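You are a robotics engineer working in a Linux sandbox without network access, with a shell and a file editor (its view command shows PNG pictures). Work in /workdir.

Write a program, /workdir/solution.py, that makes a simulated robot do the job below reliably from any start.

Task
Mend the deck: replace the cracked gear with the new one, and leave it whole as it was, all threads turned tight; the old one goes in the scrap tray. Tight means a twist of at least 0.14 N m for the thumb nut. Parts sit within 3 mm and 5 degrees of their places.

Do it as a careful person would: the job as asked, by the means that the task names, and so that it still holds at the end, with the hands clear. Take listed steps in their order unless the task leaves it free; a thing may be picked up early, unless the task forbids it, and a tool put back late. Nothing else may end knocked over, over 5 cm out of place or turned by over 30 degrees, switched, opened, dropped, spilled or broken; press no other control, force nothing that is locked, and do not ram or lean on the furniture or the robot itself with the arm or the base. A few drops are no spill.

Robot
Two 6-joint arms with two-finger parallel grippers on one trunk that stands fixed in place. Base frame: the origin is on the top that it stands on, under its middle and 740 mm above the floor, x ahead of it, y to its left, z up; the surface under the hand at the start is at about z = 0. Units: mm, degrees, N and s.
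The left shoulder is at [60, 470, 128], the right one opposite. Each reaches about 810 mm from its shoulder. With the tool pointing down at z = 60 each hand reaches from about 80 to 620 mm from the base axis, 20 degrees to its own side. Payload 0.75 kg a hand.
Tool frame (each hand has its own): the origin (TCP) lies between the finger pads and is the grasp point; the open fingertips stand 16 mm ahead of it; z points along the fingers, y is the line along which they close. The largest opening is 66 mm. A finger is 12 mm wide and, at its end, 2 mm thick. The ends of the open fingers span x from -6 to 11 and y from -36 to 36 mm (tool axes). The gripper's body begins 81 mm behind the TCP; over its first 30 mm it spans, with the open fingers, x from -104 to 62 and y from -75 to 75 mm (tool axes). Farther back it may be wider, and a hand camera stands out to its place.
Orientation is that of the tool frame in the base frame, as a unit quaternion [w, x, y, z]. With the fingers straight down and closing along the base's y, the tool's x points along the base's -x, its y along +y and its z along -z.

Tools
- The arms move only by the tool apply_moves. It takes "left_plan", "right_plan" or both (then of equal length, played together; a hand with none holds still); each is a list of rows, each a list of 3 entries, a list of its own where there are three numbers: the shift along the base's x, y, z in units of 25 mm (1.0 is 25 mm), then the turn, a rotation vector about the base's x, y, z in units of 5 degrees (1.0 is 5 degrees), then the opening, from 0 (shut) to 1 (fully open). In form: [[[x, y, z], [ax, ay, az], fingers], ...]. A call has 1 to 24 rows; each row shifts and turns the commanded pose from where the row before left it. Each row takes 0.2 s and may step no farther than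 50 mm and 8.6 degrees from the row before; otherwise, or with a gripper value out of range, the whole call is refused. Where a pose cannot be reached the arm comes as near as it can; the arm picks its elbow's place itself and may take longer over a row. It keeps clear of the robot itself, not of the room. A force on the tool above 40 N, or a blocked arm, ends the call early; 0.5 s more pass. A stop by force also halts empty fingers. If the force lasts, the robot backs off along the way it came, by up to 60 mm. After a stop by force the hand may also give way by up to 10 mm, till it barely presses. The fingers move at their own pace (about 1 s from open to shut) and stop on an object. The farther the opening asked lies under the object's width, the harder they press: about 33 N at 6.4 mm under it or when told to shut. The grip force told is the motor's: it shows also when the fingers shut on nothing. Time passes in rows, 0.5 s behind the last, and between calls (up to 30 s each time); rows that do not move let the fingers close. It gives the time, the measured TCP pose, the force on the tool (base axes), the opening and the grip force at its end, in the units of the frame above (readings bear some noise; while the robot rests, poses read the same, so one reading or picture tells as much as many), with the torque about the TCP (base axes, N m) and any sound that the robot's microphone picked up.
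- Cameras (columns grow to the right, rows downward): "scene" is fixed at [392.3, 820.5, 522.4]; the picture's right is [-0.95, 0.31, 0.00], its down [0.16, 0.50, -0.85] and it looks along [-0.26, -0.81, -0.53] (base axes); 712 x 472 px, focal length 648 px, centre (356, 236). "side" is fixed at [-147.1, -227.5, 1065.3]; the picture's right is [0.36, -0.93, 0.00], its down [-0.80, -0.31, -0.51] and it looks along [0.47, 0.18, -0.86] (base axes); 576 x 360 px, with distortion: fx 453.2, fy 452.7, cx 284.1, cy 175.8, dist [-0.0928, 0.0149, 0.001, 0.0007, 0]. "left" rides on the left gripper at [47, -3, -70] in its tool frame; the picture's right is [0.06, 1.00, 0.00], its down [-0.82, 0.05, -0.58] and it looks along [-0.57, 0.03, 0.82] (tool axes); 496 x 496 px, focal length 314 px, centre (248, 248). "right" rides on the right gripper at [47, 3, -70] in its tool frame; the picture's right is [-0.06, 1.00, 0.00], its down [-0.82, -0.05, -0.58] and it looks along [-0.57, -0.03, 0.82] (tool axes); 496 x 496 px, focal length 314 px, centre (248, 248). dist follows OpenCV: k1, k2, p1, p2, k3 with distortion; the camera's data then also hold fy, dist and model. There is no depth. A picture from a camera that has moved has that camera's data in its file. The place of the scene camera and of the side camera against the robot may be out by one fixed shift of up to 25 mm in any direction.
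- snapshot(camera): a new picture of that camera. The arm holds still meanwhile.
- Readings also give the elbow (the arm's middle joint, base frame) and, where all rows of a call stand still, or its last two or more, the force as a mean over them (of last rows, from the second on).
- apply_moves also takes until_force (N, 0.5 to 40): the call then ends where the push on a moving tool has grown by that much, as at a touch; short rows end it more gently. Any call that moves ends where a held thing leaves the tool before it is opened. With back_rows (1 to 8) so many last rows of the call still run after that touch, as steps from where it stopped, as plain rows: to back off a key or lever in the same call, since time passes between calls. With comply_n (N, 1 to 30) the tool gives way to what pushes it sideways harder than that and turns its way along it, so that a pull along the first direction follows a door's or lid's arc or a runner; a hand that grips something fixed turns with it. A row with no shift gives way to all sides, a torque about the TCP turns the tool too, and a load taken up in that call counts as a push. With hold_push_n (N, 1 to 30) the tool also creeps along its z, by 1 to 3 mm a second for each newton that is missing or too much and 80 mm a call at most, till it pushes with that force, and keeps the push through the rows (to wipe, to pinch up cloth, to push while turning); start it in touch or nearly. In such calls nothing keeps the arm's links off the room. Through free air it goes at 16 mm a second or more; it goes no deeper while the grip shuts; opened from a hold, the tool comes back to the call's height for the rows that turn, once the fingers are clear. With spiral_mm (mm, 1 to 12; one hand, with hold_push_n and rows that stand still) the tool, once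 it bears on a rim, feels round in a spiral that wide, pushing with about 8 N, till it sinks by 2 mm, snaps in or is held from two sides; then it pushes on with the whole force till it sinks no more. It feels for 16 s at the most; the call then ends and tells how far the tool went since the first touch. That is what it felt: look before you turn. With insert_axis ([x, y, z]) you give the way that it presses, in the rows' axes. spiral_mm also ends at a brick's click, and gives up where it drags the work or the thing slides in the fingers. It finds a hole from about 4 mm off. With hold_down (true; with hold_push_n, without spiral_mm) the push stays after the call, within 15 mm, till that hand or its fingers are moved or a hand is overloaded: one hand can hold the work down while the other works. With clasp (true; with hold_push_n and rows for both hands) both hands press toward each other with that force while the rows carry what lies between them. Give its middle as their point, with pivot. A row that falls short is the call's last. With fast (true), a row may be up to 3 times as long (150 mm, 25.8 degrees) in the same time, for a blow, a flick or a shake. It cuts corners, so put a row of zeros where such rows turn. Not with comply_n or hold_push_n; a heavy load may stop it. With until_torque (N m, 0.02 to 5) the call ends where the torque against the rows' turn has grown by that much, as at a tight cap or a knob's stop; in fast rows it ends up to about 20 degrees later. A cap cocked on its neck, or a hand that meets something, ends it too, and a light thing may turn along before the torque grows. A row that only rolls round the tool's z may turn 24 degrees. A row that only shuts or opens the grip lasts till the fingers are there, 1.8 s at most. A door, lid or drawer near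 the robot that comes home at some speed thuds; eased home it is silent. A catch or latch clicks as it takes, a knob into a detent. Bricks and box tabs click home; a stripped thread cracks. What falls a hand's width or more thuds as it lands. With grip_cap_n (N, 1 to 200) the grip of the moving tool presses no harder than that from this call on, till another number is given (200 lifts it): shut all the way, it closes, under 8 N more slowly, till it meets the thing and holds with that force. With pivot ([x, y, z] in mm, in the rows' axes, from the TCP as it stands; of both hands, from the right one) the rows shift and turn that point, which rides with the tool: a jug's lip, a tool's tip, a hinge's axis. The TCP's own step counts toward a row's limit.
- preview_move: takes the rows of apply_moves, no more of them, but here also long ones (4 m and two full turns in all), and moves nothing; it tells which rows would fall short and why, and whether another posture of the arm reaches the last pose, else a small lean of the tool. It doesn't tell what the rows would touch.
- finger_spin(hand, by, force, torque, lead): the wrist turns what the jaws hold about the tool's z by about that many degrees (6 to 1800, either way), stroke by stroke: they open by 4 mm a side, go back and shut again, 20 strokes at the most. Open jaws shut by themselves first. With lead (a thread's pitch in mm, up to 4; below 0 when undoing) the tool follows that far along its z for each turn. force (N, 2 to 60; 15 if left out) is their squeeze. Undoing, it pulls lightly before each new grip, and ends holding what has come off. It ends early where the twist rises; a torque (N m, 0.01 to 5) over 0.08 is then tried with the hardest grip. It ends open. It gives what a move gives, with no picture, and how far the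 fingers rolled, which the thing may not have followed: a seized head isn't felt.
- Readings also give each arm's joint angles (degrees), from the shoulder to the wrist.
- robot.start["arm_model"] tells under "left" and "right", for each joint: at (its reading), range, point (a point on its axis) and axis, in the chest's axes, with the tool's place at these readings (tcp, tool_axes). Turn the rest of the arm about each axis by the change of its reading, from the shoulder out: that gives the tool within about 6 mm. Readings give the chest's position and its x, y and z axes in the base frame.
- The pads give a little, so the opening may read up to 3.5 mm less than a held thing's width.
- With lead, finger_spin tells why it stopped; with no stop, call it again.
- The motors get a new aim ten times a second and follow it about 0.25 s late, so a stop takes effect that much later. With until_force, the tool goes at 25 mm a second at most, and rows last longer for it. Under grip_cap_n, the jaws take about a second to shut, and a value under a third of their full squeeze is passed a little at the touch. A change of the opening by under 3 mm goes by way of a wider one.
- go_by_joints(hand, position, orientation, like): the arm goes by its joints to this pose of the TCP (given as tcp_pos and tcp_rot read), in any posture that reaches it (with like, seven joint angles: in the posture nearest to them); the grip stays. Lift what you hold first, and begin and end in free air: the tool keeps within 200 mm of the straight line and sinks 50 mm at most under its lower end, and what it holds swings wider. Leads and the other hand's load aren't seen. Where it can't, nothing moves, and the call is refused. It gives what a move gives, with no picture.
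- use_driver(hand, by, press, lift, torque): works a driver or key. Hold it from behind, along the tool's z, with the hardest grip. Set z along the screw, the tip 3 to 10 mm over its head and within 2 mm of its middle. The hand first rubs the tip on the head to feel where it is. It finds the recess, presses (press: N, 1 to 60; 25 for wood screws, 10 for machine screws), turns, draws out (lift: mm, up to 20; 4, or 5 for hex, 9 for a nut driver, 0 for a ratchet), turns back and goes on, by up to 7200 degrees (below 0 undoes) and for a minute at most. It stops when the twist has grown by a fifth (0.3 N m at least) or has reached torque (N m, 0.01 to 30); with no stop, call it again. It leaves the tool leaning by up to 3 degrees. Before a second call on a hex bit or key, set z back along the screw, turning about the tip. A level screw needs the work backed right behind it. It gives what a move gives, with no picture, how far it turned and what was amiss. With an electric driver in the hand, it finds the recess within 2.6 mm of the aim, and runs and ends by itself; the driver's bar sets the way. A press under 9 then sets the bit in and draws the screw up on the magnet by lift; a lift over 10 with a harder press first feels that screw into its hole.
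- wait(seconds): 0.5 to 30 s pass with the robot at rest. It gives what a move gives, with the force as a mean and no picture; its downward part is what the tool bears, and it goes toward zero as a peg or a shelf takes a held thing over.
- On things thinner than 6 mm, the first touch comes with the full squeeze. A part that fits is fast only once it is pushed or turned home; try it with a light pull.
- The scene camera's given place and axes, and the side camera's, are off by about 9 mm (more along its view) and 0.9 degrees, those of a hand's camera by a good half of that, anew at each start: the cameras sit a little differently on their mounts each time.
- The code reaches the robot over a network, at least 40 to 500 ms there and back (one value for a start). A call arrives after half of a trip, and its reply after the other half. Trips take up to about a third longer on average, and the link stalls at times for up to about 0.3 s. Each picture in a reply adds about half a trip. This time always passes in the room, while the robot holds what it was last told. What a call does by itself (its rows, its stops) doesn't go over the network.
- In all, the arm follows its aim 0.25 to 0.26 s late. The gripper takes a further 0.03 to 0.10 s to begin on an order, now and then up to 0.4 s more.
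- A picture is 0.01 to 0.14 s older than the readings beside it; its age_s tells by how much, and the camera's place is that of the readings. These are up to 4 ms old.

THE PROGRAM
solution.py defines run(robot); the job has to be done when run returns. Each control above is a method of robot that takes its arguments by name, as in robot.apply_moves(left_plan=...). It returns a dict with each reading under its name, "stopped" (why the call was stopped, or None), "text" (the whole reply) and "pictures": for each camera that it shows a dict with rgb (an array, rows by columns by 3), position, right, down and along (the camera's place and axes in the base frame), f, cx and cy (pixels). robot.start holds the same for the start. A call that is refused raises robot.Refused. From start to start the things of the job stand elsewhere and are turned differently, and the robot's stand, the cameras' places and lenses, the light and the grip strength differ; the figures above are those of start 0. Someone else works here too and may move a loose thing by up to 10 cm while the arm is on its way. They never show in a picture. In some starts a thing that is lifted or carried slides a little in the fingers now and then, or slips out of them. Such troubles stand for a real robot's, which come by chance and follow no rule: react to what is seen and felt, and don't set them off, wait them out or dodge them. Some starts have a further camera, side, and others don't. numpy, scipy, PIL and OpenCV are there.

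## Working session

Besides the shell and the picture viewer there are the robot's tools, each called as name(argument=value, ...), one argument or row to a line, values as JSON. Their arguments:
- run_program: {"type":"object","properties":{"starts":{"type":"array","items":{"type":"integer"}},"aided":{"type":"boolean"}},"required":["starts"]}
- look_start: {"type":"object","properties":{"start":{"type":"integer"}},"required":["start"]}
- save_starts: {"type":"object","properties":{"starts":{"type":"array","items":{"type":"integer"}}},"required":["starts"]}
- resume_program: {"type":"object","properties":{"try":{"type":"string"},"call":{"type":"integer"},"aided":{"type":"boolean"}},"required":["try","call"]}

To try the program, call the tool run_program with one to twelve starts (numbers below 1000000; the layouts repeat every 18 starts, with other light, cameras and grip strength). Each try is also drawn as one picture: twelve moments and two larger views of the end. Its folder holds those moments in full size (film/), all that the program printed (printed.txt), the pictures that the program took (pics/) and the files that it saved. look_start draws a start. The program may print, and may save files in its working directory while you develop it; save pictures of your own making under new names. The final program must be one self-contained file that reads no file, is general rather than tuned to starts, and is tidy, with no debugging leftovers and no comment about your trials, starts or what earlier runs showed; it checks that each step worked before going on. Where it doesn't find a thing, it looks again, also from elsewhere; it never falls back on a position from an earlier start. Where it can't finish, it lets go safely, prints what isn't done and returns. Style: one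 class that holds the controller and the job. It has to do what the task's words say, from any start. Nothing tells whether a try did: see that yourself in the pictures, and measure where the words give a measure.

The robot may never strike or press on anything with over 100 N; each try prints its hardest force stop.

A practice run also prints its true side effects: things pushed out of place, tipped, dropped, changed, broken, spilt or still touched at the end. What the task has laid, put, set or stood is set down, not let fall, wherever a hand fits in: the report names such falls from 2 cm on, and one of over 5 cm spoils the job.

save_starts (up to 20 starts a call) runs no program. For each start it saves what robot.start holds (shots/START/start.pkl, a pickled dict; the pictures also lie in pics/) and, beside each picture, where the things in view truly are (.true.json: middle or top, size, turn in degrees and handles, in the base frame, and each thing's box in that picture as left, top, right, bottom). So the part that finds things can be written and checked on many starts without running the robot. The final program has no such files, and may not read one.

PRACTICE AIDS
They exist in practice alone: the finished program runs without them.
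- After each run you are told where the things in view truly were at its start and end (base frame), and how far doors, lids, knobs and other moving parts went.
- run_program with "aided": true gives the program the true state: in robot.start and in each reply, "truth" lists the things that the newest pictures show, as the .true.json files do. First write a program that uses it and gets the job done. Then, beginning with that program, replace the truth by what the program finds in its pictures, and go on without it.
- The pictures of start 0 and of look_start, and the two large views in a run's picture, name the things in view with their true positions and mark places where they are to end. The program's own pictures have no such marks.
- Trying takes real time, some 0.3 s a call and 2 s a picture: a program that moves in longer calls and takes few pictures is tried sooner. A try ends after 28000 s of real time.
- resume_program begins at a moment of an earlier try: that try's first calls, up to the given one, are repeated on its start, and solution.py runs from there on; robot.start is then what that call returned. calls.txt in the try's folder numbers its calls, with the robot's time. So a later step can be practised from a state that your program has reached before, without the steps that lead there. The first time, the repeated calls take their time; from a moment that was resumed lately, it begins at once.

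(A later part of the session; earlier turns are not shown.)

```bash
cd /workdir && cat p1_geom.py p2_models.py; cat explib.py exp13.py build.sh
```

```text
"""Mend the tape deck: swap its cracked idler gear for the new one.

One arm does the job, guided by its own camera. The camera's place on the hand is measured
from the fingers' outline and the joints' offsets from pictures of the deck. Parts are located
by fitting edge models to the pictures. Units are mm and degrees; poses are 4 x 4 matrices.
"""
from itertools import product
from types import SimpleNamespace

import cv2
import numpy as np
from scipy.spatial.transform import Rotation

inv, norm = np.linalg.inv, np.linalg.norm
STILL, UP = np.zeros(6), np.eye(6)[2]


# ---------------------------------------------------------------- geometry

def changed(thing, **fields):
    """A copy with other values in some fields."""
    return SimpleNamespace(**{**vars(thing), **fields})


def pose(R=None, p=(0, 0, 0)):
    T = np.eye(4)
    T[:3, 3] = p
    if R is not None:
        T[:3, :3] = R
    return T


def shift(x=0.0, y=0.0, z=0.0):
    return pose(None, (x, y, z))


def rot(v):
    return cv2.Rodrigues(np.radians(np.asarray(v, float)))[0]


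def rotvec(T):
    return Rotation.from_matrix(T[:3, :3]).as_rotvec(degrees=True)


def nudge(v):
    """The pose given by a rotation vector and a shift."""
    return pose(rot(v[:3]), v[3:])


def shifts(xs, ys, zs):
    """The poses of all shifts on a grid."""
    poses = np.tile(np.eye(4), (len(xs) * len(ys) * len(zs), 1, 1))
    poses[:, :3, 3] = np.stack(np.meshgrid(xs, ys, zs), -1).reshape(-1, 3)
    return poses


def apply(T, points):
    return np.asarray(points, float) @ T[:3, :3].T + T[:3, 3]


def gap(T, goal):
    """The shift and the turn that lead from one pose to another, in the base's axes."""
    return np.r_[goal[:3, 3] - T[:3, 3], rotvec(goal[:3, :3] @ T[:3, :3].T)]


def wrap(angle):
    return (angle + 180) % 360 - 180


def heading(v):
    return np.degrees(np.arctan2(v[1], v[0]))


def unit(angle):
    return np.array([np.cos(np.radians(angle)), np.sin(np.radians(angle)), 0.0])


def standing(p, yaw=0.0):
    return pose(rot([0, 0, yaw]), p)


def yaw_of(T):
    return heading(T[:3, 0])


def tilt_of(T):
    return np.degrees(np.arccos(np.clip(T[2, 2], -1, 1)))


def level(T, z=None):
    """The pose without its tilt, and at height z if that is given."""
    return standing([*T[:2, 3], T[2, 3] if z is None else z], yaw_of(T))


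FLIP = pose(np.diag([-1.0, 1.0, -1.0]))


def hand_pose(p, yaw, lean=(0, 0, 0)):
    """Fingers down with the camera looking toward yaw, then leant by a rotation vector."""
    return pose(rot(lean) @ rot([0, 0, yaw]), p) @ FLIP


def yaw_and_lean(T):
    axis = np.cross([0, 0, -1], T[:3, 2])
    lean = axis * np.degrees(np.arctan2(norm(axis), -T[2, 2])) / max(norm(axis), 1e-9)
    return heading(-rot(-lean) @ T[:3, 0]), lean


def turned_to(T, line):
    """The pose turned about its own z so that its y comes nearest to this line."""
    return T @ standing([0, 0, 0], heading(line @ T[:3, :3]) - 90)


def minimise(misses, v, rounds=6):
    """Gauss-Newton on scaled misses; the later rounds discount the large ones."""
    for k in range(rounds):
        miss = misses(v)
        J = np.transpose([(misses(v + 0.01 * step) - miss) / 0.01 for step in np.eye(len(v))])
        trust = 1 / (1 + (miss / 3) ** 2) if k > 1 else np.ones(len(miss))
        v = v - np.linalg.solve(J.T @ (J * trust[:, None]) + 1e-6 * np.eye(len(v)), J.T @ (trust * miss))
    return v


def forward(chain, q):
    """The tool's pose at these joint angles, and its Jacobian."""
    T, axes, points = np.eye(4), [], []
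    for axis, point, angle in zip(chain.axes, chain.points, q - chain.at):
        axes.append(T[:3, :3] @ axis)
        points.append(apply(T, point))
        R = rot(axis * angle)
        T = T @ pose(R, point - R @ point)
    T = T @ chain.tool
    return T, np.vstack([np.radians(np.cross(axes, T[:3, 3] - points)).T, np.transpose(axes)])


def inverse(chain, goal, q):
    """The joint angles near q that bring the tool to the goal."""
    for _ in range(25):
        T, J = forward(chain, q)
        miss = gap(T, goal)
        if np.abs(miss).max() < 0.003:
            break
        step = np.linalg.solve(J.T @ J + 1e-4 * np.eye(6), J.T @ miss)
        q = q + step * min(1, 20 / np.abs(step).max())
    return q


# ---------------------------------------------------------------- shapes of the things

# A tone weighs red, green and blue so that a shape is higher in it than what lies around it; ANY takes each change.
LIGHT = np.array([1.0, 1.0, 1.0]) / 3
DARK = -LIGHT
WARM = np.array([0.8, 0.2, -1.0])
RED = np.array([1.0, -1.0, 0.0])
ANY = np.zeros(3)

# Tints: the least and the most log(red / green) and log(blue / green), counted from those of the mat.
NEUTRAL_TINT = (0.12, -0.03), (0.34, 0.25)
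YELLOW_TINT = (0.2, -2.0), (0.8, -0.15)
RED_TINT = (0.6, -0.3), (3.0, 0.3)


def ring(x, y, radius, count):
    a = np.arange(count) * 2 * np.pi / count
    return np.c_[x + radius * np.cos(a), y + radius * np.sin(a)], np.cos(np.pi / count)


def slab(x0, x1, y0, y1, radius, counts):
    """A rectangle with round corners, its sides cut into so many pieces."""
    centres = np.array([(x1, y1), (x0, y1), (x0, y0), (x1, y0)]) + radius * np.array([(-1, -1), (1, -1), (1, 1), (-1, 1)])
    outline = []
    for k in range(4):
        a = np.radians(90 * k + np.linspace(0, 90, 4 if radius > 1 else 2))
        arc = radius * np.c_[np.cos(a), np.sin(a)]
        side = np.linspace(centres[k], centres[(k + 1) % 4], counts[k % 2] + 1)[1:-1]
        outline += [centres[k] + arc, side + arc[-1]]
    return np.vstack(outline), 1.0


def prism(shape, z0, z1, rim=None, crease=None, foot=None, opaque=True, weight=1.0, teeth=0.0):
    """An upright convex prism, with the tones of its top's outline, of the edges between faces in view and of its foot."""
    corners, inset = shape
    side = np.roll(corners, -1, 0) - corners
    length = norm(side, axis=1)
    along = side / length[:, None]
    normal = np.c_[along[:, 1], -along[:, 0]]
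    centre = corners.mean(0)
    middle = centre + (corners + side / 2 - centre) / inset
    return SimpleNamespace(corners=corners, middle=middle, along=along, normal=normal, length=length, z0=z0, z1=z1,
                           offset=(middle * normal).sum(1), tones=(rim, crease, foot), opaque=opaque, weight=weight,
                           teeth=teeth, centre=centre, size=norm(middle - centre, axis=1).max())


def hole(x, radius, z0, z1):
    return prism(ring(x, 0, radius, 12), z0, z1, ANY, ANY, ANY, opaque=False)


def moved(shape, x, z):
    """The same prisms shifted along x and z."""
    return [changed(solid, corners=solid.corners + [x, 0], middle=solid.middle + [x, 0], z0=solid.z0 + z, z1=solid.z1 + z,
                    centre=solid.centre + [x, 0], offset=solid.offset + x * solid.normal[:, 0]) for solid in shape]


# The deck's frame: origin on the bench under the gear's shaft, x along the bridge, y toward the reels.
STUD_X = 52.0
PLATE_Z, GEAR_Z, BRIDGE_Z, NUT_Z = 28.9, 33.0, 50.0, 59.0
SHAFT_TOP, STUD_TOP = 54.0, 67.0
DECK = [
    prism(slab(-81.1, 81.1, -43.9, 72.15, 4, (36, 26)), 27, PLATE_Z, LIGHT, LIGHT),     # plate
    prism(slab(-85.2, 85.2, -48.0, 76.2, 6, (24, 18)), 2, 24.1, DARK),                  # case
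    prism(slab(-75.9, -48.35, 22.4, 59.85, 0.05, (7, 9)), PLATE_Z, 30.6, WARM, WARM),   # circuit board
    prism(slab(51.5, 73.7, 34.4, 49.8, 0.05, (6, 4)), PLATE_Z, 40.45, DARK),            # counter
    prism(ring(30, 62.05, 6.2, 12), 31, 38.9, DARK),                                    # pinch roller
    prism(slab(-9, 9, 56, 68, 3, (1, 1)), PLATE_Z, 39),                                 # heads
    prism(slab(-32, -20, 57, 67, 3, (1, 1)), PLATE_Z, 38),
    prism(ring(18, -21, 5.75, 16), 31, 37.1, WARM),                                     # motor and its pulley
    prism(ring(18, -21, 13, 12), PLATE_Z, 30.5),
    *(prism(ring(x, 30.1, 15.95, 32), 33, 37.5, DARK, weight=0.2, teeth=2.3) for x in (-21.25, 21.25)),
    *(prism(ring(x, 30.1, 4.5, 8), 37.5, 49) for x in (-21.25, 21.25)),                 # reels
    *(prism(ring(x, y, 3.5, 8), PLATE_Z, 39) for x, y in ((-55, 52), (-69, 29), (-69, 52))),
    *(prism(ring(x, 0, 5, 8), PLATE_Z, BRIDGE_Z) for x in (-STUD_X, STUD_X)),           # pillars
    *(prism(ring(x, 0, 2.5, 8), BRIDGE_Z, STUD_TOP) for x in (-STUD_X, STUD_X)),        # studs
    prism(ring(0, 0, 2, 8), PLATE_Z, SHAFT_TOP),                                        # shaft
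]
NUT = [prism(ring(0, 0, 9.8, 32), 3.5, 12, ANY, ANY, ANY, teeth=0.8), prism(ring(0, 0, 5.6, 16), 0, 3.5, ANY, ANY, ANY, weight=0.6),
       hole(0, 2.6, 6, 12), hole(0, 3.4, 0, 3)]
BRIDGE = [prism(slab(-62, 62, -9, 9, 6, (20, 1)), 0, 9, ANY, None, ANY), hole(0, 2.3, 0, 9), hole(-STUD_X, 2.8, 0, 9), hole(STUD_X, 2.8, 0, 9)]
GEAR = [prism(ring(0, 0, 20.1, 40), 0, 5, ANY, None, ANY, teeth=2.3), prism(ring(0, 0, 7.5, 16), 5, 16, ANY, None, ANY, weight=0.5),
        hole(0, 2.2, 0, 16)]
TRAY = [prism(slab(-40, 40, -50, 50, 5, (14, 18)), 0, 20, RED)]
TRAY_FLOOR = 4.0
TRAY_WALLS = [prism(slab(*sides, 0.05, (1, 1)), 0, height) for *sides, height in (
    (-40, 40, -50, 50, TRAY_FLOOR), (-40, -36, -50, 50, 20), (36, 40, -50, 50, 20), (-40, 40, -50, -46, 20), (-40, 40, 46, 50, 20))]

FULL_OPENING, TIP_AHEAD = 66.0, 15.8

# Straight edges of a finger's outline in the tool's frame, y from its inner face: ends, samples.
FINGER_EDGES = [((15.56, 17.63, -20), (8.28, 2, 15.82), 14),
                ((8.28, 0, 15.82), (-1.54, 0, 15.82), 6),
                ((-1.54, 0, 15.82), (-20, 5.18, -35), 20)]
FINGER_OUTLINE = [(15.6, 80, -20), (15.6, 17.6, -20), (8.3, 2, 15.8), (8.3, 0, 15.8), (-1.5, 0, 15.8), (-26, 6.8, -52), (-26, 80, -52)]


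def hand_points(width):
    """Points of the hand as it opens round a thing of this width: on the fingers, the body, the camera and the wrist."""
    fingers = [(x, side * (width / 2 + room + share * min(2 + 0.44 * back, 20)), TIP_AHEAD - back)
               for back in (0, 3, 6, 10, 15, 21, 28, 36, 46, 58) for x in np.linspace(-1.5 - 0.36 * back, min(8.3 + 0.2 * back, 17), 5)
               for room, share in ((3, 0), (7, 0), (7, 0.5), (7, 1)) for side in (1, -1)]
    return np.vstack([fingers, *(shifts(*box)[:, :3, 3] for box in (
        (np.linspace(-104, 62, 7), np.linspace(-75, 75, 7), [-81]), ([35, 62], [-20, 0, 20], [-70]), ([-35, 35], [-35, 35], [-140, -200])))])


import sys,time,pickle,glob,functools,traceback; sys.path.insert(0,'/workdir')
from devlib import Logged
LOG=open('trace.txt','w')
def log(*a): print(*a,file=LOG,flush=True)
def save(j,name):
    j.reading=j.robot.wait(seconds=0.5)
    n=j.robot.count+getattr(j,'base_calls',0)
    pickle.dump({**{k:v for k,v in vars(j).items() if k!='robot'},'base_calls':n},open(f'state_{name}.pkl','wb')); log('== checkpoint',name,'call',n,'t %.0f'%j.reading['time'])
def restore(robot,run):
    now=robot.wait(seconds=0.5)
    for f in sorted(glob.glob(f'/workdir/runs/{run}*/state_*.pkl')):
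        d=pickle.load(open(f,'rb')); r=d['reading']
        if 0<now['time']-r['time']<3.0 and norm(np.subtract(r['left_tcp_pos'],now['left_tcp_pos']))<3: break
    else: raise SystemExit('no state')
    j=DeckRepair(robot); new={p.name:p for p in j.parts}; vars(j).update(d); log('restored',f)
    for p in j.parts:
        for k,v in vars(new[p.name]).items():
            if k in ('shape','tint','grip_z','width','holds') or k not in vars(p): setattr(p,k,v)
    return j
def rep(j,tag,goal=None):
    r=j.reading; log(tag,'t%.0f'%r['time'],'tool',j.tool[:3,3],'' if goal is None else gap(goal,j.tool),'F',r['left_wrist_force'],r['left_wrist_torque'],'w',r['left_gripper_width'],r['left_grasp_force'],r['stopped'] or '')
def tr(j,*names):
    log('   truth',[(t['name'],t.get('centre'),t['yaw'],t['tilt']) for t in j.robot.last_truth if t['name'] in names])
def six(T): return np.r_[T[:3,3],rotvec(T)]
def _s(x):
    if isinstance(x,np.ndarray): return str(six(x) if x.shape==(4,4) and x[2,2]>-.3 else np.r_[x[:3,3],yaw_and_lean(x)[0]] if x.shape==(4,4) else x)
    if isinstance(x,SimpleNamespace): return getattr(x,'name',None) or ('q%.2f n%d'%(x.quality,x.count) if hasattr(x,'quality') else 'ns')
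    if isinstance(x,(list,tuple)): return '[%d]'%len(x)
    return '%.2f'%x if isinstance(x,float) else str(x)
def _wrap(name,extra=None):
    f=getattr(DeckRepair,name)
    @functools.wraps(f)
    def g(j,*a,**k):
        c=j.robot.count
        try: r=f(j,*a,**k)
        except RuntimeError as e: log('%4d t%.0f'%(j.robot.count+getattr(j,'base_calls',0),j.reading['time']),name,'RAISED',e); raise
        log('%4d t%.0f'%(j.robot.count+getattr(j,'base_calls',0),j.reading['time']),name,*map(_s,a),'->',_s(r),'' if extra is None else extra(j,a,r,j.robot.count-c)); return r
    setattr(DeckRepair,name,g)
_st=lambda j:'F%s Tz%s w%s'%(j.reading[j.side+'_wrist_force'],j.reading[j.side+'_wrist_torque'][2],j.reading[j.side+'_gripper_width'])
_wrap('settle',lambda j,a,r,n:'n%d miss %s'%(n,gap(j.tool,a[0])))
_wrap('follow',lambda j,a,r,n:'to %s miss %s %s'%(_s(a[0][-1]),gap(j.tool,a[0][-1]),_st(j)))
_wrap('fit_deck',lambda j,a,r,n:gap(j.deck@shift(z=60),r.pose@shift(z=60)))
_wrap('see_held',lambda j,a,r,n:six(FLIP@j.in_hand))
_wrap('stroke',lambda j,a,r,n:str(j.tool[:3,3])+_st(j))
_wrap('spots',lambda j,a,r,n:['%.2f'%x[0] for x in r[:3]])
_wrap('step',lambda j,a,r,n:str(j.tool[:3,3])+(' foot %.2f '%j.foot_z if j.held else ' ')+_st(j))
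_wrap('on_seat',lambda j,a,r,n:[(t['name'],t['centre'],t['yaw'],t['tilt']) for t in j.robot.last_truth if a[0].name.split()[-1] in t['name']])
_wrap('set_fingers',lambda j,a,r,n:str(j.tool[:3,3])+_st(j)+' g%s'%j.reading['left_grasp_force'])
for _n in ('locate','seek_part','seek_deck','calibrate','free_place','can_reach','take_out','insert','pick_up','find_deck','release','confirm','set_down','carry'): _wrap(_n)
_truth=lambda j,p:[(t['name'],t.get('centre'),t['yaw'],t['tilt']) for t in j.robot.last_truth if t['name']=={'bridge':'gear bridge','new gear':'gear'}.get(p.name,p.name)]
_wrap('hunt',lambda j,a,r,n:'merit %.2f at %s tilt %.0f %s'%(r.merit,(r.pose@shift(z=max(x.z1 for x in a[0].shape)/2))[:3,3],tilt_of(r.pose),_truth(j,a[0])))
_wrap('easiest',lambda j,a,r,n:'cost %.1f w %.1f at %s yaw %.0f lean %s'%(r.cost,r.width,r.tool[:3,3],yaw_and_lean(r.tool)[0],rotvec(inv(hand_pose([0,0,0],yaw_and_lean(r.tool)[0]))@r.tool)))
_wrap('grip',lambda j,a,r,n:'%s %s'%(six(FLIP@j.in_hand),_st(j)))
_call=DeckRepair.call
def call(j,control,**k):
    _call(j,control,**k); r=j.reading
    x=[l for l in r['text'].split('\n') if not l.startswith(('stops so far','right','chest','left_','time','left joints','truth'))]
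    if r['stopped'] or x: log('   !!',r['stopped'],x)
    return r
DeckRepair.call=call

_attempt=DeckRepair.attempt
def attempt(j,step,*a):
    if not _attempt(j,step,*a): save(j,'fail'); return False
    j.done=getattr(j,'done',0)+1; save(j,'s%02d'%j.done); return True
DeckRepair.attempt=attempt
_recover=DeckRepair.get_clear
def get_clear(j):
    j.troubles=getattr(j,'troubles',0)+1; save(j,'t%02d'%j.troubles); _recover(j)
DeckRepair.get_clear=get_clear
def run(robot):
    DeckRepair(Logged(robot)).run()
#!/bin/bash
# build.sh [exp.py] : src.py = program; solution.py = program (+ experiment)
cd /workdir; cat p1_geom.py p2_models.py p3_vision.py p4_arm.py p5_see.py p6_job.py > src.py
if [ -n "$1" ]; then cat src.py explib.py $1 > solution.py; else cp src.py solution.py; fi
python3 -m py_compile solution.py
```

```bash
cd /workdir && cat p5_see.py
```

```text
    # ------------------------------------------------------------ seeing

    def look(self):
        """A picture of the hand's camera, with the joint angles and the camera's true pose."""
        picture = self.robot.snapshot(camera=self.side)["pictures"][self.side]
        view = make_view(picture)
        self.q = view.q = inverse(self.chain, camera_pose(picture) @ inv(self.given_mount), self.q)
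        view.opening = float(self.read("gripper_width"))
        self.place_view(view)
        return view

    def place_view(self, view):
        tool = forward(self.chain, view.q + self.offsets)[0]
        view.camera = tool @ self.mount
        view.hidden = view.fingers = finger_shadow(view, tool)
        if self.held:
            view.hidden = view.fingers | shape_shadow(view, tool @ self.in_hand, self.held.shape, 6)

    def measure_mount(self, view):
        """Fit the fingers' outline; gives the camera's pose on the hand and the fit's quality."""
        view = changed(view, camera=np.eye(4), hidden=np.zeros_like(view.hidden))
        rows = finger_edges(view.opening)
        rows[:, :3], rows[:, 3:6] = apply(inv(self.given_mount), rows[:, :3]), rows[:, 3:6] @ self.given_mount[:3, :3]
        guesses = shifts(range(-12, 13), range(-12, 13), range(-26, 27, 2))
        found = fit([view], guesses[contrast(view, rows, guesses, 3).argmax()], lambda eye: rows, (8, 6, 3, 2), (0.4, 0.4, 0.4, 4, 4, 8))
        return self.given_mount @ inv(found.pose), found.quality

    def learn_mat(self, views):
        tints = np.vstack([chroma(view.image)[~view.hidden & (view.image[..., 1] > 50)][::7] for view in views])
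        self.mat = np.median(tints[(tints[:, 0] < -0.12) & (tints[:, 1] < 0)], axis=0)

    def is_mat(self, image):
        return (norm(chroma(image) - self.mat, axis=-1) < 0.11) & (image[..., 1] > 30)

    def has_tint(self, image, tint):
        tints = chroma(image) - self.mat
        return ((tints > tint[0]) & (tints < tint[1])).all(-1)

    def map_bench(self, view):
        """Which cells of the map this picture shows, and which of them as bare mat."""
        image, seen = from_above(view, MAP_X, MAP_Y, 0)
        return seen, seen & self.is_mat(image)

    def note_bench(self, view, around, part=None):
        """Bring the map up to date near a place; what a part that is to be taken away hides counts as bare."""
        seen, mat = self.map_bench(view)
        if part:
            mat |= seen & ~self.map_bench(changed(view, hidden=shape_shadow(view, part.pose, part.shape, 10)))[0]
        self.clear = np.where(seen & (norm(MAP - around[:2, 3], axis=2) < 80), mat, self.clear)

    def deck_shape(self):
        return DECK + [solid for part in self.parts if part.fitted for solid in moved(part.shape, part.seat[0, 3], part.seat[2, 3])]

    def seek_deck(self, view):
        """Search a whole picture for the deck; the best fit, or None."""
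        xs, ys = (view.camera[k, 3] + np.arange(-450, 451, 3.0) for k in (0, 1))
        image, seen = from_above(view, xs, ys, PLATE_Z)
        mat = self.is_mat(image) & seen
        if mat.sum() < 500:
            return None
        dark = seen & (image.max(2) < 0.65 * np.median(image[mat][:, 1]))
        matness, darkness = (seen * (2.0 * mask - 1) for mask in (mat, dark))
        grid, guesses = square_grid(135, 3.0), []
        for yaw in range(0, 360, 8):
            x, y = grid @ unit(yaw)[:2], grid @ unit(yaw + 90)[:2]
            out = np.maximum(np.abs(x) - 85, np.abs(y - 14) - 62)
            reels, bare = np.hypot(np.abs(x) - 21, y - 30) < 15, (out < -8) & (y < -22)
            score = (share(matness, (out > 8) & (out < 24)) - share(matness, out < -3)
                     + (share(darkness, reels) - share(darkness, bare)) / 2)
            i, j = np.unravel_index(score.argmax(), score.shape)
            guesses.append((score[i, j], standing([xs[i], ys[j], 0], yaw)))
        best = max((fit_shape([view], guess, self.deck_shape(), (16, 12, 8, 6, 4, 3, 2, 2), (4, 4, 8, 15, 15, 15))
                    for _, guess in sorted(guesses, key=lambda guess: -guess[0])[:5]), key=lambda found: found.quality)
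        return best if best.quality > 0.6 and best.count > 100 else None

    def fit_deck(self, view, slack=1.0):
        """Fit the deck near its last place; slack widens how far its tilt and height may differ."""
        best = None
        for reaches, turn, slide in (((4, 3, 2, 2), 0.5, 2), ((12, 8, 5, 3, 2, 2), 2, 6), ((30, 20, 12, 8, 5, 3, 2, 2), 4, 12)):
            found = fit_shape([view], self.deck, self.deck_shape(), reaches, (0.1 * slack, 0.1 * slack, turn, slide, slide, 0.25 * slack))
            if best is None or found.quality > best.quality:
                best = found
            if best.quality > 0.8:
                break
        return best

    def calibrate(self, sightings, mount):
        """Find the joints' offsets and the camera's tilt that best explain these fits of the deck."""
        first = sightings[0][1].pose
        middle = shift(z=45)
        spread = np.r_[0.01, 1.5, 1.5, 2.5, 2.5, 2.5, 0.3, 0.3, 0.3, 0.2, 0.2, 0.3]
        about_tips = inv(mount) @ shift(z=10)

        def unpack(v):
            deck = standing([*(first[:2, 3] + v[12:14]), 0], heading(first[:3, 0]) + v[14])
            return v[:6], mount @ about_tips @ nudge(v[6:12]) @ inv(about_tips), deck

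        def misses(v):
            offsets, camera, deck = unpack(v)
            rows = [gap(deck @ middle, forward(self.chain, view.q + offsets)[0] @ camera @ inv(view.camera) @ found.pose @ middle)
                    / np.hypot(np.roll(found.error, 3) * 2, np.repeat([0.3, 0.15], 3)) for view, found in sightings]
            return np.r_[np.ravel(rows), v[:12] / spread]

        solved = minimise(misses, np.zeros(15))
        self.offsets, self.mount, self.deck = unpack(solved)
        return np.sqrt(np.mean(misses(solved) ** 2))

    def spots(self, view, part, near=None, reach=380):
        """Where a picture shows something of a part's tint and size on the mat: scores and rough poses, the best first."""
        body = part.shape[0]
        cell = float(np.clip(body.size / 10, 1.5 if reach < 200 else 2.0, 2.5 if part is self.bridge else 4.0))
        xs, ys = ((view.camera if near is None else near)[k, 3] + np.arange(-reach, reach, cell) for k in (0, 1))
        image, seen = from_above(changed(view, hidden=view.hidden | shape_shadow(view, self.deck, DECK[:2], 1)), xs, ys, body.z1)
        seen &= np.hypot(xs[:, None] - view.camera[0, 3], ys - view.camera[1, 3]) < 1.4 * view.camera[2, 3]
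        like, mat = seen & self.has_tint(image, part.tint), seen & self.is_mat(image)
        grid, spots = square_grid(body.size + 12, cell), []
        for yaw in (0,) if part.round else range(0, 180, 6):
            out = outside(body, yaw, grid)
            within, around = out < -1, (out > 3) & (out < 11)
            seen_within, seen_around = (np.maximum(share(seen, zone), 0.6) for zone in (within, around))
            score = share(like, within) / seen_within * share(mat, around) / seen_around * (1 - share(like, around) / seen_around)
            for _ in range(4 if part.round else 1):
                i, j = np.unravel_index(score.argmax(), score.shape)
                spots.append((score[i, j], standing([xs[i], ys[j], 0], yaw)))
                score[np.hypot(xs[:, None] - xs[i], ys - ys[j]) < 20] = 0
        return sorted((spot for spot in spots if spot[0] > 0.3 and not self.is_other(part, spot[1])), key=lambda spot: -spot[0])

    def seek_part(self, view, part, near=None, reach=380):
        """Search a picture for a thing that stands upright on the mat; the best fit, or None."""
        best = None
        for score, guess in self.spots(view, part, near, reach)[:3]:
            found = fit_shape([view], guess, part.shape, (8, 5, 3, 2), (0.2, 0.2, 5, 4, 4, 2))
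            found.match = score * found.quality
            if score > 0.4 and found.quality > 0.7 and (not best or found.match > best.match):
                best = found
        return best

    def things_but(self, part):
        """The poses and shapes of the known things other than this part."""
        return [(self.deck, self.deck_shape())] + [(other.pose, TRAY_WALLS if other is self.tray else other.shape) for other in self.parts
                                                   if other is not part and other.pose is not None]

    def evidence(self, views, part, xs, ys, zs):
        """For each point of a grid: how clearly the pictures show edges of twelve headings, and the inside of this part."""
        sums, count = 0, 0
        for view in views:
            view = changed(view, image=cv2.GaussianBlur(view.image, (0, 0), view.f / view.camera[2, 3]))
            image, seen = (np.stack(layers, 2) for layers in zip(*(from_above(view, xs, ys, z) for z in zs)))
            sums = sums + seen * np.concatenate([edge_volumes(image), [np.float32(0.3) * self.has_tint(image, part.tint)]])
            count = count + seen.astype(np.float32)
        volumes = sums / np.maximum(count, 3)
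        volumes[-1] -= depth_in(self.things_but(part), np.stack(np.meshgrid(xs, ys, zs, indexing="ij"), -1)) > 0.5
        return volumes

    def rough_poses(self, views, part, place, reach):
        """Try a part in every posture at every point of a grid round a place; the likeliest poses, few of them alike."""
        middle = middle_of(part.shape)
        shape = moved(part.shape, 0, -middle[2, 3])
        rim = np.ceil((shape[0].size + 8) / VOXEL).astype(int)
        corner, size = np.r_[place[:2] - reach, -3], (np.array([2 * reach, 2 * reach, 72]) / VOXEL).astype(int)
        volumes = self.evidence(views, part, *(corner[k] + VOXEL[k] * np.arange(-rim[k], size[k] + rim[k]) for k in range(3)))
        volumes, inner, peaks = np.ascontiguousarray(volumes.transpose(0, 3, 1, 2)), points_in(shape, [0.5], max(5, shape[0].size / 6)), []

        def mean(kinds, points):
            return sum(volumes[kind, k:k + size[2], i:i + size[0], j:j + size[1]]
                       for kind, (i, j, k) in zip(kinds, np.round(points / VOXEL).astype(int) + rim)) / len(points)

        for R in all_turns(part):
            rows = shape_edges(shape, 1000 * R[2])
            rows = rows[np.abs(rows[:, 3:6] @ R[2]) < 0.85]
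            rows = rows[::max(1, len(rows) // 36)]
            headings = np.round(heading(R @ rows[:, 3:6].T) / 15).astype(int) % 12
            score = mean(headings, rows[:, :3] @ R.T) + mean([-1] * len(inner), inner @ R.T)
            for _ in range(3):
                k, i, j = np.unravel_index(score.argmax(), score.shape)
                peaks.append((score[k, i, j], pose(R, corner + VOXEL * (i, j, k))))
                score[:, max(i - 7, 0):i + 8, max(j - 7, 0):j + 8] = -9
        chosen, axis = [], 2 if part.round else 0
        for _, T in sorted(peaks, key=lambda peak: -peak[0]):
            near = [other for other in chosen if norm(other[:3, 3] - T[:3, 3]) < 15]
            if len(chosen) < 30 and len(near) < 8 and all(other[:3, 2] @ T[:3, 2] < 0.85 for other in near):
                chosen.append(T)
        return [T @ inv(middle) for T in chosen]

    def judge(self, views, part, guess):
        """Fit a part freely; its merit tells how well its edges and its tint show, and whether something bears it."""
        found = fit_shape(views, guess, part.shape, (5, 3, 2, 2), (12, 8, 3, 3, 3, 3), guess @ middle_of(part.shape))
        counts = np.zeros((2, 2))
        for view in views:
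            like, within, around = (self.has_tint(view.image, part.tint), *(shape_shadow(view, found.pose, part.shape, k) for k in (0, 5)))
            counts += [[(zone & like).sum(), zone.sum()] for zone in (within & ~view.hidden, around & ~within & ~view.hidden)]
        within, around = counts[:, 0] / np.maximum(counts[:, 1], 1)
        sunk, inner = (depth_in(self.things_but(part), apply(found.pose, points)) for points in (surface_of(part.shape), points_in(part.shape, [0.5])))
        found.merit = (found.quality - 0.3 * (1 - within) - 0.15 * around - np.mean(inner > 1)
                       - np.interp(sunk.max(), (-7, -1, 1.5, 7), (0.25, 0, 0, 0.4)))
        found.dbg = within, around, sunk.max()
        return found

    def is_other(self, part, T):
        """Whether a like thing is known to lie at this place."""
        return any(other is not part and other.name == part.name and other.pose is not None
                   and norm(other.pose[:2, 3] - T[:2, 3]) < 15 for other in self.parts)

    def locate(self, view, part, guess, spread=(0.1, 0.1, 3, 4, 4, 0.5)):
        """Fit a thing near a guess, from which it may differ by a spread in level axes; its pose, or None."""
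        for reaches in ((4, 3, 2, 2), (10, 6, 4, 3, 2), (20, 14, 8, 5, 3, 2)):
            found = fit_shape([view], guess, part.shape, reaches, spread, level(guess))
            if found.quality > (0.55 if tilt_of(guess) < 15 else 0.4) and found.count > 8:
                return found.pose
        return None

    def place_deck(self, T):
        """Note the deck's new place; what lies on it has gone along."""
        for part in self.parts:
            if part.pose is not None and part.pose[2, 3] > PLATE_Z - 5:
                part.pose = level(T, 0) @ inv(self.deck) @ part.pose
        self.deck = level(T, 0)

    def track_deck(self, view):
        """The deck's pose in this picture, which also becomes its known place; None if it isn't there."""
        found = self.fit_deck(view)
        if found.quality < 0.5 or found.count < 25:
            return None
        self.place_deck(found.pose)
        return found.pose

    def see_held(self, view):
        """Measure how the held part sits in the fingers, where it may have slid down. False if it isn't seen there."""
        view, shape = changed(view, camera=self.mount, hidden=view.fingers), self.held.shape
        guesses = shifts([0], [0], np.arange(-5, 10, 0.5)) @ self.in_hand
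        scores = contrast(view, shape_edges(shape, apply(inv(self.in_hand), self.mount[:3, 3])), guesses, 1.5)
        # Teeth tell little of a gear's distance, so a gear is taken to slide straight down.
        spread = 0.3, 2, 0.5, 0.06 if shape is GEAR else 2, 0.3, 3
        found = fit_shape([view], guesses[scores.argmax()], shape, (4, 3, 2, 2), spread, shift(z=TIP_AHEAD - 4))
        if found.quality > 0.45:
            self.in_hand = found.pose
        return found.quality > 0.45
```

```bash
cd /workdir && cat p3_vision.py
```

```text
# ---------------------------------------------------------------- fitting shapes to pictures

def camera_pose(picture):
    axes = np.array([picture["right"], picture["down"], picture["along"]]).T
    return pose(Rotation.from_matrix(axes).as_matrix(), picture["position"])


def make_view(picture):
    rgb = picture["rgb"]
    return SimpleNamespace(image=cv2.GaussianBlur(rgb.astype(np.float32), (0, 0), 0.7), f=picture["f"],
                           centre=np.array([picture["cx"], picture["cy"]]) - 0.5)


def project(view, points):
    seen = apply(inv(view.camera), points)
    return seen[..., :2] / np.maximum(seen[..., 2:], 1) * view.f + view.centre


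def sample(image, pixels):
    pixels = pixels.astype(np.float32)
    return cv2.remap(image, pixels[..., 0], pixels[..., 1], cv2.INTER_LINEAR, borderMode=cv2.BORDER_REPLICATE)


def in_sight(view, pixels):
    size = np.array(view.hidden.shape[::-1])
    at = np.clip(pixels.round().astype(int), 0, size - 1)
    return ((pixels > 3) & (pixels < size - 4)).all(-1) & ~view.hidden[at[..., 1], at[..., 0]]


def hidden_by(solid, eye, points):
    """Which points lie behind this prism as seen from the eye."""
    planes = np.vstack([np.c_[solid.normal, 0 * solid.offset], [[0, 0, 1], [0, 0, -1]]])
    room = np.r_[solid.offset + 1, solid.z1, -solid.z0] - planes @ eye
    run = (points - eye) @ planes.T
    t = room / np.where(run == 0, 1e-9, run)
    return np.where(run < 0, t, 0).max(1) < np.minimum(np.where(run >= 0, t, 1).min(1), 0.998)


def edge_rows(points, along, tone, length, weight=1.0, teeth=0.0, owner=0):
    """Samples of edges: rows of point, tangent, tone, length, weight, depth of teeth and the prism's number."""
    rows = np.zeros((len(points), 13))
    rows[:, :3], rows[:, 3:3 + along.shape[-1]], rows[:, 6:9], rows[:, 9], rows[:, 10:] = points, along, tone, length, (weight, teeth, owner)
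    return rows


def shape_edges(shape, eye):
    """The samples of a shape's edges that the eye sees."""
    rows = []
    for k, solid in enumerate(shape):
        faces, (rim, crease, foot) = solid.normal @ eye[:2] > solid.offset, solid.tones
        above, below = eye[2] > solid.z1, eye[2] < solid.z0
        for tone, chosen, z in ((rim, faces != above, solid.z1), (crease, faces & above, solid.z1),
                                (foot, faces != below, solid.z0), (crease, faces & below, solid.z0)):
            if tone is not None:
                rows.append(edge_rows(np.c_[solid.middle, 0 * faces + z][chosen], solid.along[chosen], tone, solid.length[chosen],
                                      solid.weight, solid.teeth, k))
        if foot is not None and solid.opaque:
            for corner in solid.corners[faces != np.roll(faces, 1)]:
                heights = np.arange(solid.z0 + 1.5, solid.z1 - 1, 2.5)
                rows.append(edge_rows([(*corner, z) for z in heights], UP[:3], ANY, 2.5, solid.weight, solid.teeth / 2, k))
    rows = np.vstack(rows)
    for k, solid in enumerate(shape):
        if solid.opaque:
            rows = rows[(rows[:, 12] == k) | ~hidden_by(solid, eye, rows[:, :3])]
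    return rows


def finger_edges(opening):
    rows = []
    for side in (1, -1):
        for a, b, count in FINGER_EDGES:
            a, b = ((np.array(end) + [0, opening / 2, 0]) * [1, side, 1] for end in (a, b))
            rows.append(edge_rows(np.linspace(a, b, count + 2)[1:-1], side * (b - a) / norm(b - a), DARK, 1.0))
    return np.vstack(rows)


def edge_slope(change, tone):
    return np.where(tone.any(-1), (change * tone).sum(-1), 0.7 * norm(change, axis=-1))


def find_edges(view, T, rows, reach):
    """Seek each sample's edge across its course, up to reach pixels away.

    Gives rows of the sample's point, the plane in which its edge lies (scaled to pixels),
    the edge's strength, the sample's weight and the half depth of its teeth in pixels.
    """
    pixels = project(view, apply(T, rows[:, :3]))
    along = 10 * (project(view, apply(T, rows[:, :3] + 0.1 * rows[:, 3:6])) - pixels)
    zoom = view.f / apply(inv(view.camera) @ T, rows[:, :3])[:, 2]
    scale = norm(along, axis=1)
    seen = in_sight(view, pixels) & (scale > 0.3 * zoom) & (zoom > 0)
    if not seen.any():
        return np.zeros((0, 10))
    rows, pixels, along, zoom, scale = rows[seen], pixels[seen], along[seen] / scale[seen, None], zoom[seen], scale[seen]
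    across, rough = np.c_[-along[:, 1], along[:, 0]], zoom * rows[:, 11] / 2
    steps = np.arange(-reach - 0.5, reach + 0.51, 0.5)
    line = pixels[:, None] + steps[:, None] * across[:, None]
    spread = (np.clip(0.4 * scale * rows[:, 9], 0.5, 5)[:, None] * along)[:, None]
    width = (np.maximum(rough, 0.5)[:, None] * across)[:, None]
    change = sum(sample(view.image, line + k * spread - width) - sample(view.image, line + k * spread + width)
                 for k in (-1, -0.5, 0, 0.5, 1)) / 5
    slope = edge_slope(change, rows[:, None, 6:9])
    before, here, after, steps = slope[:, :-2], slope[:, 1:-1], slope[:, 2:], steps[1:-1]
    peak = (here >= before) & (here > after) & (here > 2)
    score = peak * np.sqrt(np.abs(here)) * np.exp(-(steps / reach) ** 2)
    best = np.arange(len(rows)), score.argmax(1)
    bend = np.minimum(before[best] - 2 * here[best] + after[best], -1e-6)
    offset = steps[best[1]] + np.clip(0.25 * (before[best] - after[best]) / bend, -0.5, 0.5)
    normal = zoom[:, None] * np.c_[across, -(((pixels - view.centre) * across).sum(1) + offset) / view.f] @ view.camera[:3, :3].T
    strength = rows[:, 10] * peak[best] * np.clip(here[best] / 10, 0, 1)
    return np.c_[rows[:, :3], normal, normal @ view.camera[:3, 3], strength, rows[:, 10], rough]


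def contrast(view, rows, poses, blur):
    """How clearly the blurred picture shows these edges under each of many poses, from 0 to 1."""
    image = cv2.GaussianBlur(view.image, (0, 0), blur)
    pixels, ahead = (project(view, points @ poses[:, :3, :3].transpose(0, 2, 1) + poses[:, None, :3, 3])
                     for points in (rows[:, :3], rows[:, :3] + rows[:, 3:6]))
    across = (ahead - pixels)[..., ::-1] * [-blur, blur] / np.maximum(norm(ahead - pixels, axis=2, keepdims=True), 1e-3)
    slope = edge_slope(sample(image, pixels - across) - sample(image, pixels + across), rows[:, 6:9])
    weight = in_sight(view, pixels) * rows[:, 10]
    return (slope / (np.abs(slope) + 20) * weight).sum(1) / np.maximum(weight.sum(1), rows[:, 10].sum() / 3)


def fit(views, T, edges, reaches, spread, frame=None):
    """Fit a pose to the pictures, starting from T.

    edges gives the samples for an eye; spread is how far the pose may turn and shift in a frame, or else in its own.
    """
    own = np.eye(4) if frame is None else inv(frame) @ T
    R, lever = own[:3, :3], np.radians(np.cross(own[:3, 3], own[:3, :3].T).T)
    scaled = np.block([[R, 0 * R], [lever, R]]) / np.c_[list(spread)]
    start, prior = T, scaled.T @ scaled
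    for reach in reaches:
        marks = np.vstack([find_edges(view, T, edges(apply(inv(T), view.camera[:3, 3])), reach) for view in views])
        if len(marks) < 8:
            return SimpleNamespace(pose=start, quality=0.0, count=0, error=np.asarray(spread, float))
        points, normal, (offset, strength, weight, rough) = marks[:, :3], marks[:, 3:6], marks[:, 6:].T
        tolerance = np.maximum(max(0.4, reach / 4), rough / 4)
        for _ in range(4):
            miss = (apply(T, points) * normal).sum(1) - offset
            pull = normal @ T[:3, :3]
            J = np.c_[np.radians(np.cross(points, pull)), pull]
            trust = strength / (1 + (miss / tolerance) ** 2) ** 2 / tolerance ** 2
            away = inv(start) @ T
            stiffness = J.T @ (J * trust[:, None]) + prior
            T = T @ nudge(-np.linalg.solve(stiffness, J.T @ (trust * miss) + prior @ np.r_[rotvec(away), away[:3, 3]]))
    count = strength[np.abs(miss) < np.maximum(1, rough / 2)].sum()
    return SimpleNamespace(pose=T, quality=count / weight.sum(), count=count, error=np.sqrt(np.diag(inv(stiffness))))


def fit_shape(views, T, shape, reaches, spread, frame=None):
    return fit(views, T, lambda eye: shape_edges(shape, eye), reaches, spread, frame)


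def finger_shadow(view, tool):
    """The pixels that the fingers cover."""
    mask = np.zeros(view.image.shape[:2], np.uint8)
    for side in (1, -1):
        outline = (np.array(FINGER_OUTLINE) + [0, view.opening / 2, 0]) * [1, side, 1]
        cv2.fillPoly(mask, [project(view, apply(tool, outline)).round().astype(np.int32)], 1)
    return cv2.dilate(mask, np.ones((7, 7), np.uint8)) > 0


def corners_of(solid):
    return np.vstack([np.c_[solid.corners, np.full(len(solid.corners), z)] for z in (solid.z0, solid.z1)])


def shape_shadow(view, T, shape, margin):
    """The pixels that a shape covers, and so many more round them."""
    mask = np.zeros(view.image.shape[:2], np.uint8)
    for solid in shape:
        cv2.fillConvexPoly(mask, cv2.convexHull(project(view, apply(T, corners_of(solid))).round().astype(np.int32)), 1)
    return cv2.dilate(mask, np.ones((2 * margin + 1, 2 * margin + 1), np.uint8)) > 0


def outside(solid, yaw, points):
    """How far these points of a level plane lie outside a prism that is turned by yaw."""
    return (points @ (solid.normal @ rot([0, 0, yaw])[:2, :2].T).T - solid.offset).max(-1)


def square_grid(reach, step):
    return np.dstack(np.meshgrid(*[np.arange(-int(reach / step), int(reach / step) + 1) * step] * 2, indexing="ij"))


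def share(mask, zone):
    """For each cell, the share of a zone around it that lies in the mask."""
    return cv2.filter2D(mask.astype(np.float32), -1, (zone / zone.sum()).astype(np.float32), borderType=cv2.BORDER_CONSTANT)


def depth_in(things, points):
    """How deep these points lie in the bench or in one of the things (poses and shapes); below zero in free air."""
    depth = -points[..., 2]
    for T, shape in things:
        own = apply(inv(T), points)
        for solid in shape:
            near = (own[..., 2] < solid.z1 + 12) & (norm(own[..., :2] - solid.centre, axis=-1) < solid.size + 12) & solid.opaque
            x, y, z = own[near].T
            depth[near] = np.maximum(depth[near], np.min([-outside(solid, 0, np.c_[x, y]), z - min(solid.z0, solid.z1 - 8), solid.z1 - z], axis=0))
    return depth


def points_in(shape, levels, step=4.0):
    """A grid of points in each prism of a shape, at these shares of its height."""
    grid = square_grid(64, step).reshape(-1, 2)
    return np.array([(*point, solid.z0 + level * (solid.z1 - solid.z0)) for solid in shape if solid.opaque
                     for point in grid[outside(solid, 0, grid) < -1.5] for level in levels])


def surface_of(shape):
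    return np.vstack([points_in(shape, (0, 1)), *(corners_of(solid) for solid in shape)])


def middle_of(shape):
    """The pose of the middle of a shape's main body."""
    return shift(z=(shape[0].z0 + shape[0].z1) / 2)


def all_turns(part):
    """The ways in which a part may lie, closely spaced."""
    if part.round:
        return [rot(tilt * unit(way)) for tilt in range(0, 181, 15)
                for way in np.linspace(0, 360, max(1, round(24 * np.sin(np.radians(tilt)))), endpoint=False)]
    return [rot([0, 0, yaw]) @ rot([0, pitch, 0]) @ rot([roll, 0, 0])
            for yaw in range(0, 180, 3) for pitch in range(-48, 49, 8) for roll in (0, 90)]


def edge_volumes(image):
    """For a picture laid on a stack of level planes, how clearly each point lies on an edge of each of twelve headings."""
    along_x, along_y = np.gradient(image, axis=(0, 1))
    slopes = np.array([norm(along_x * float(way[1]) - along_y * float(way[0]), axis=-1) for way in map(unit, range(0, 180, 15))])
    clearness = slopes / (slopes + 6)
    return clearness - 0.6 * np.roll(clearness, 6, axis=0)


def chroma(image):
    return np.log((image[..., ::2] + 4) / (image[..., 1:2] + 4))


def from_above(view, xs, ys, z):
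    """The picture laid on a level plane (rows along x, columns along y), and where it shows that plane."""
    points = np.dstack([*np.meshgrid(xs, ys, indexing="ij"), np.full((len(xs), len(ys)), z)])
    pixels = project(view, points)
    return sample(view.image, pixels), in_sight(view, pixels) & ((points - view.camera[:3, 3]) @ view.camera[:3, 2] > 20)


def clearance(free):
    """For each cell of a map, how many mm it lies from the nearest one that isn't free."""
    return cv2.distanceTransform(np.pad(free, 1).astype(np.uint8), cv2.DIST_L2, 5)[1:-1, 1:-1] * CELL
```

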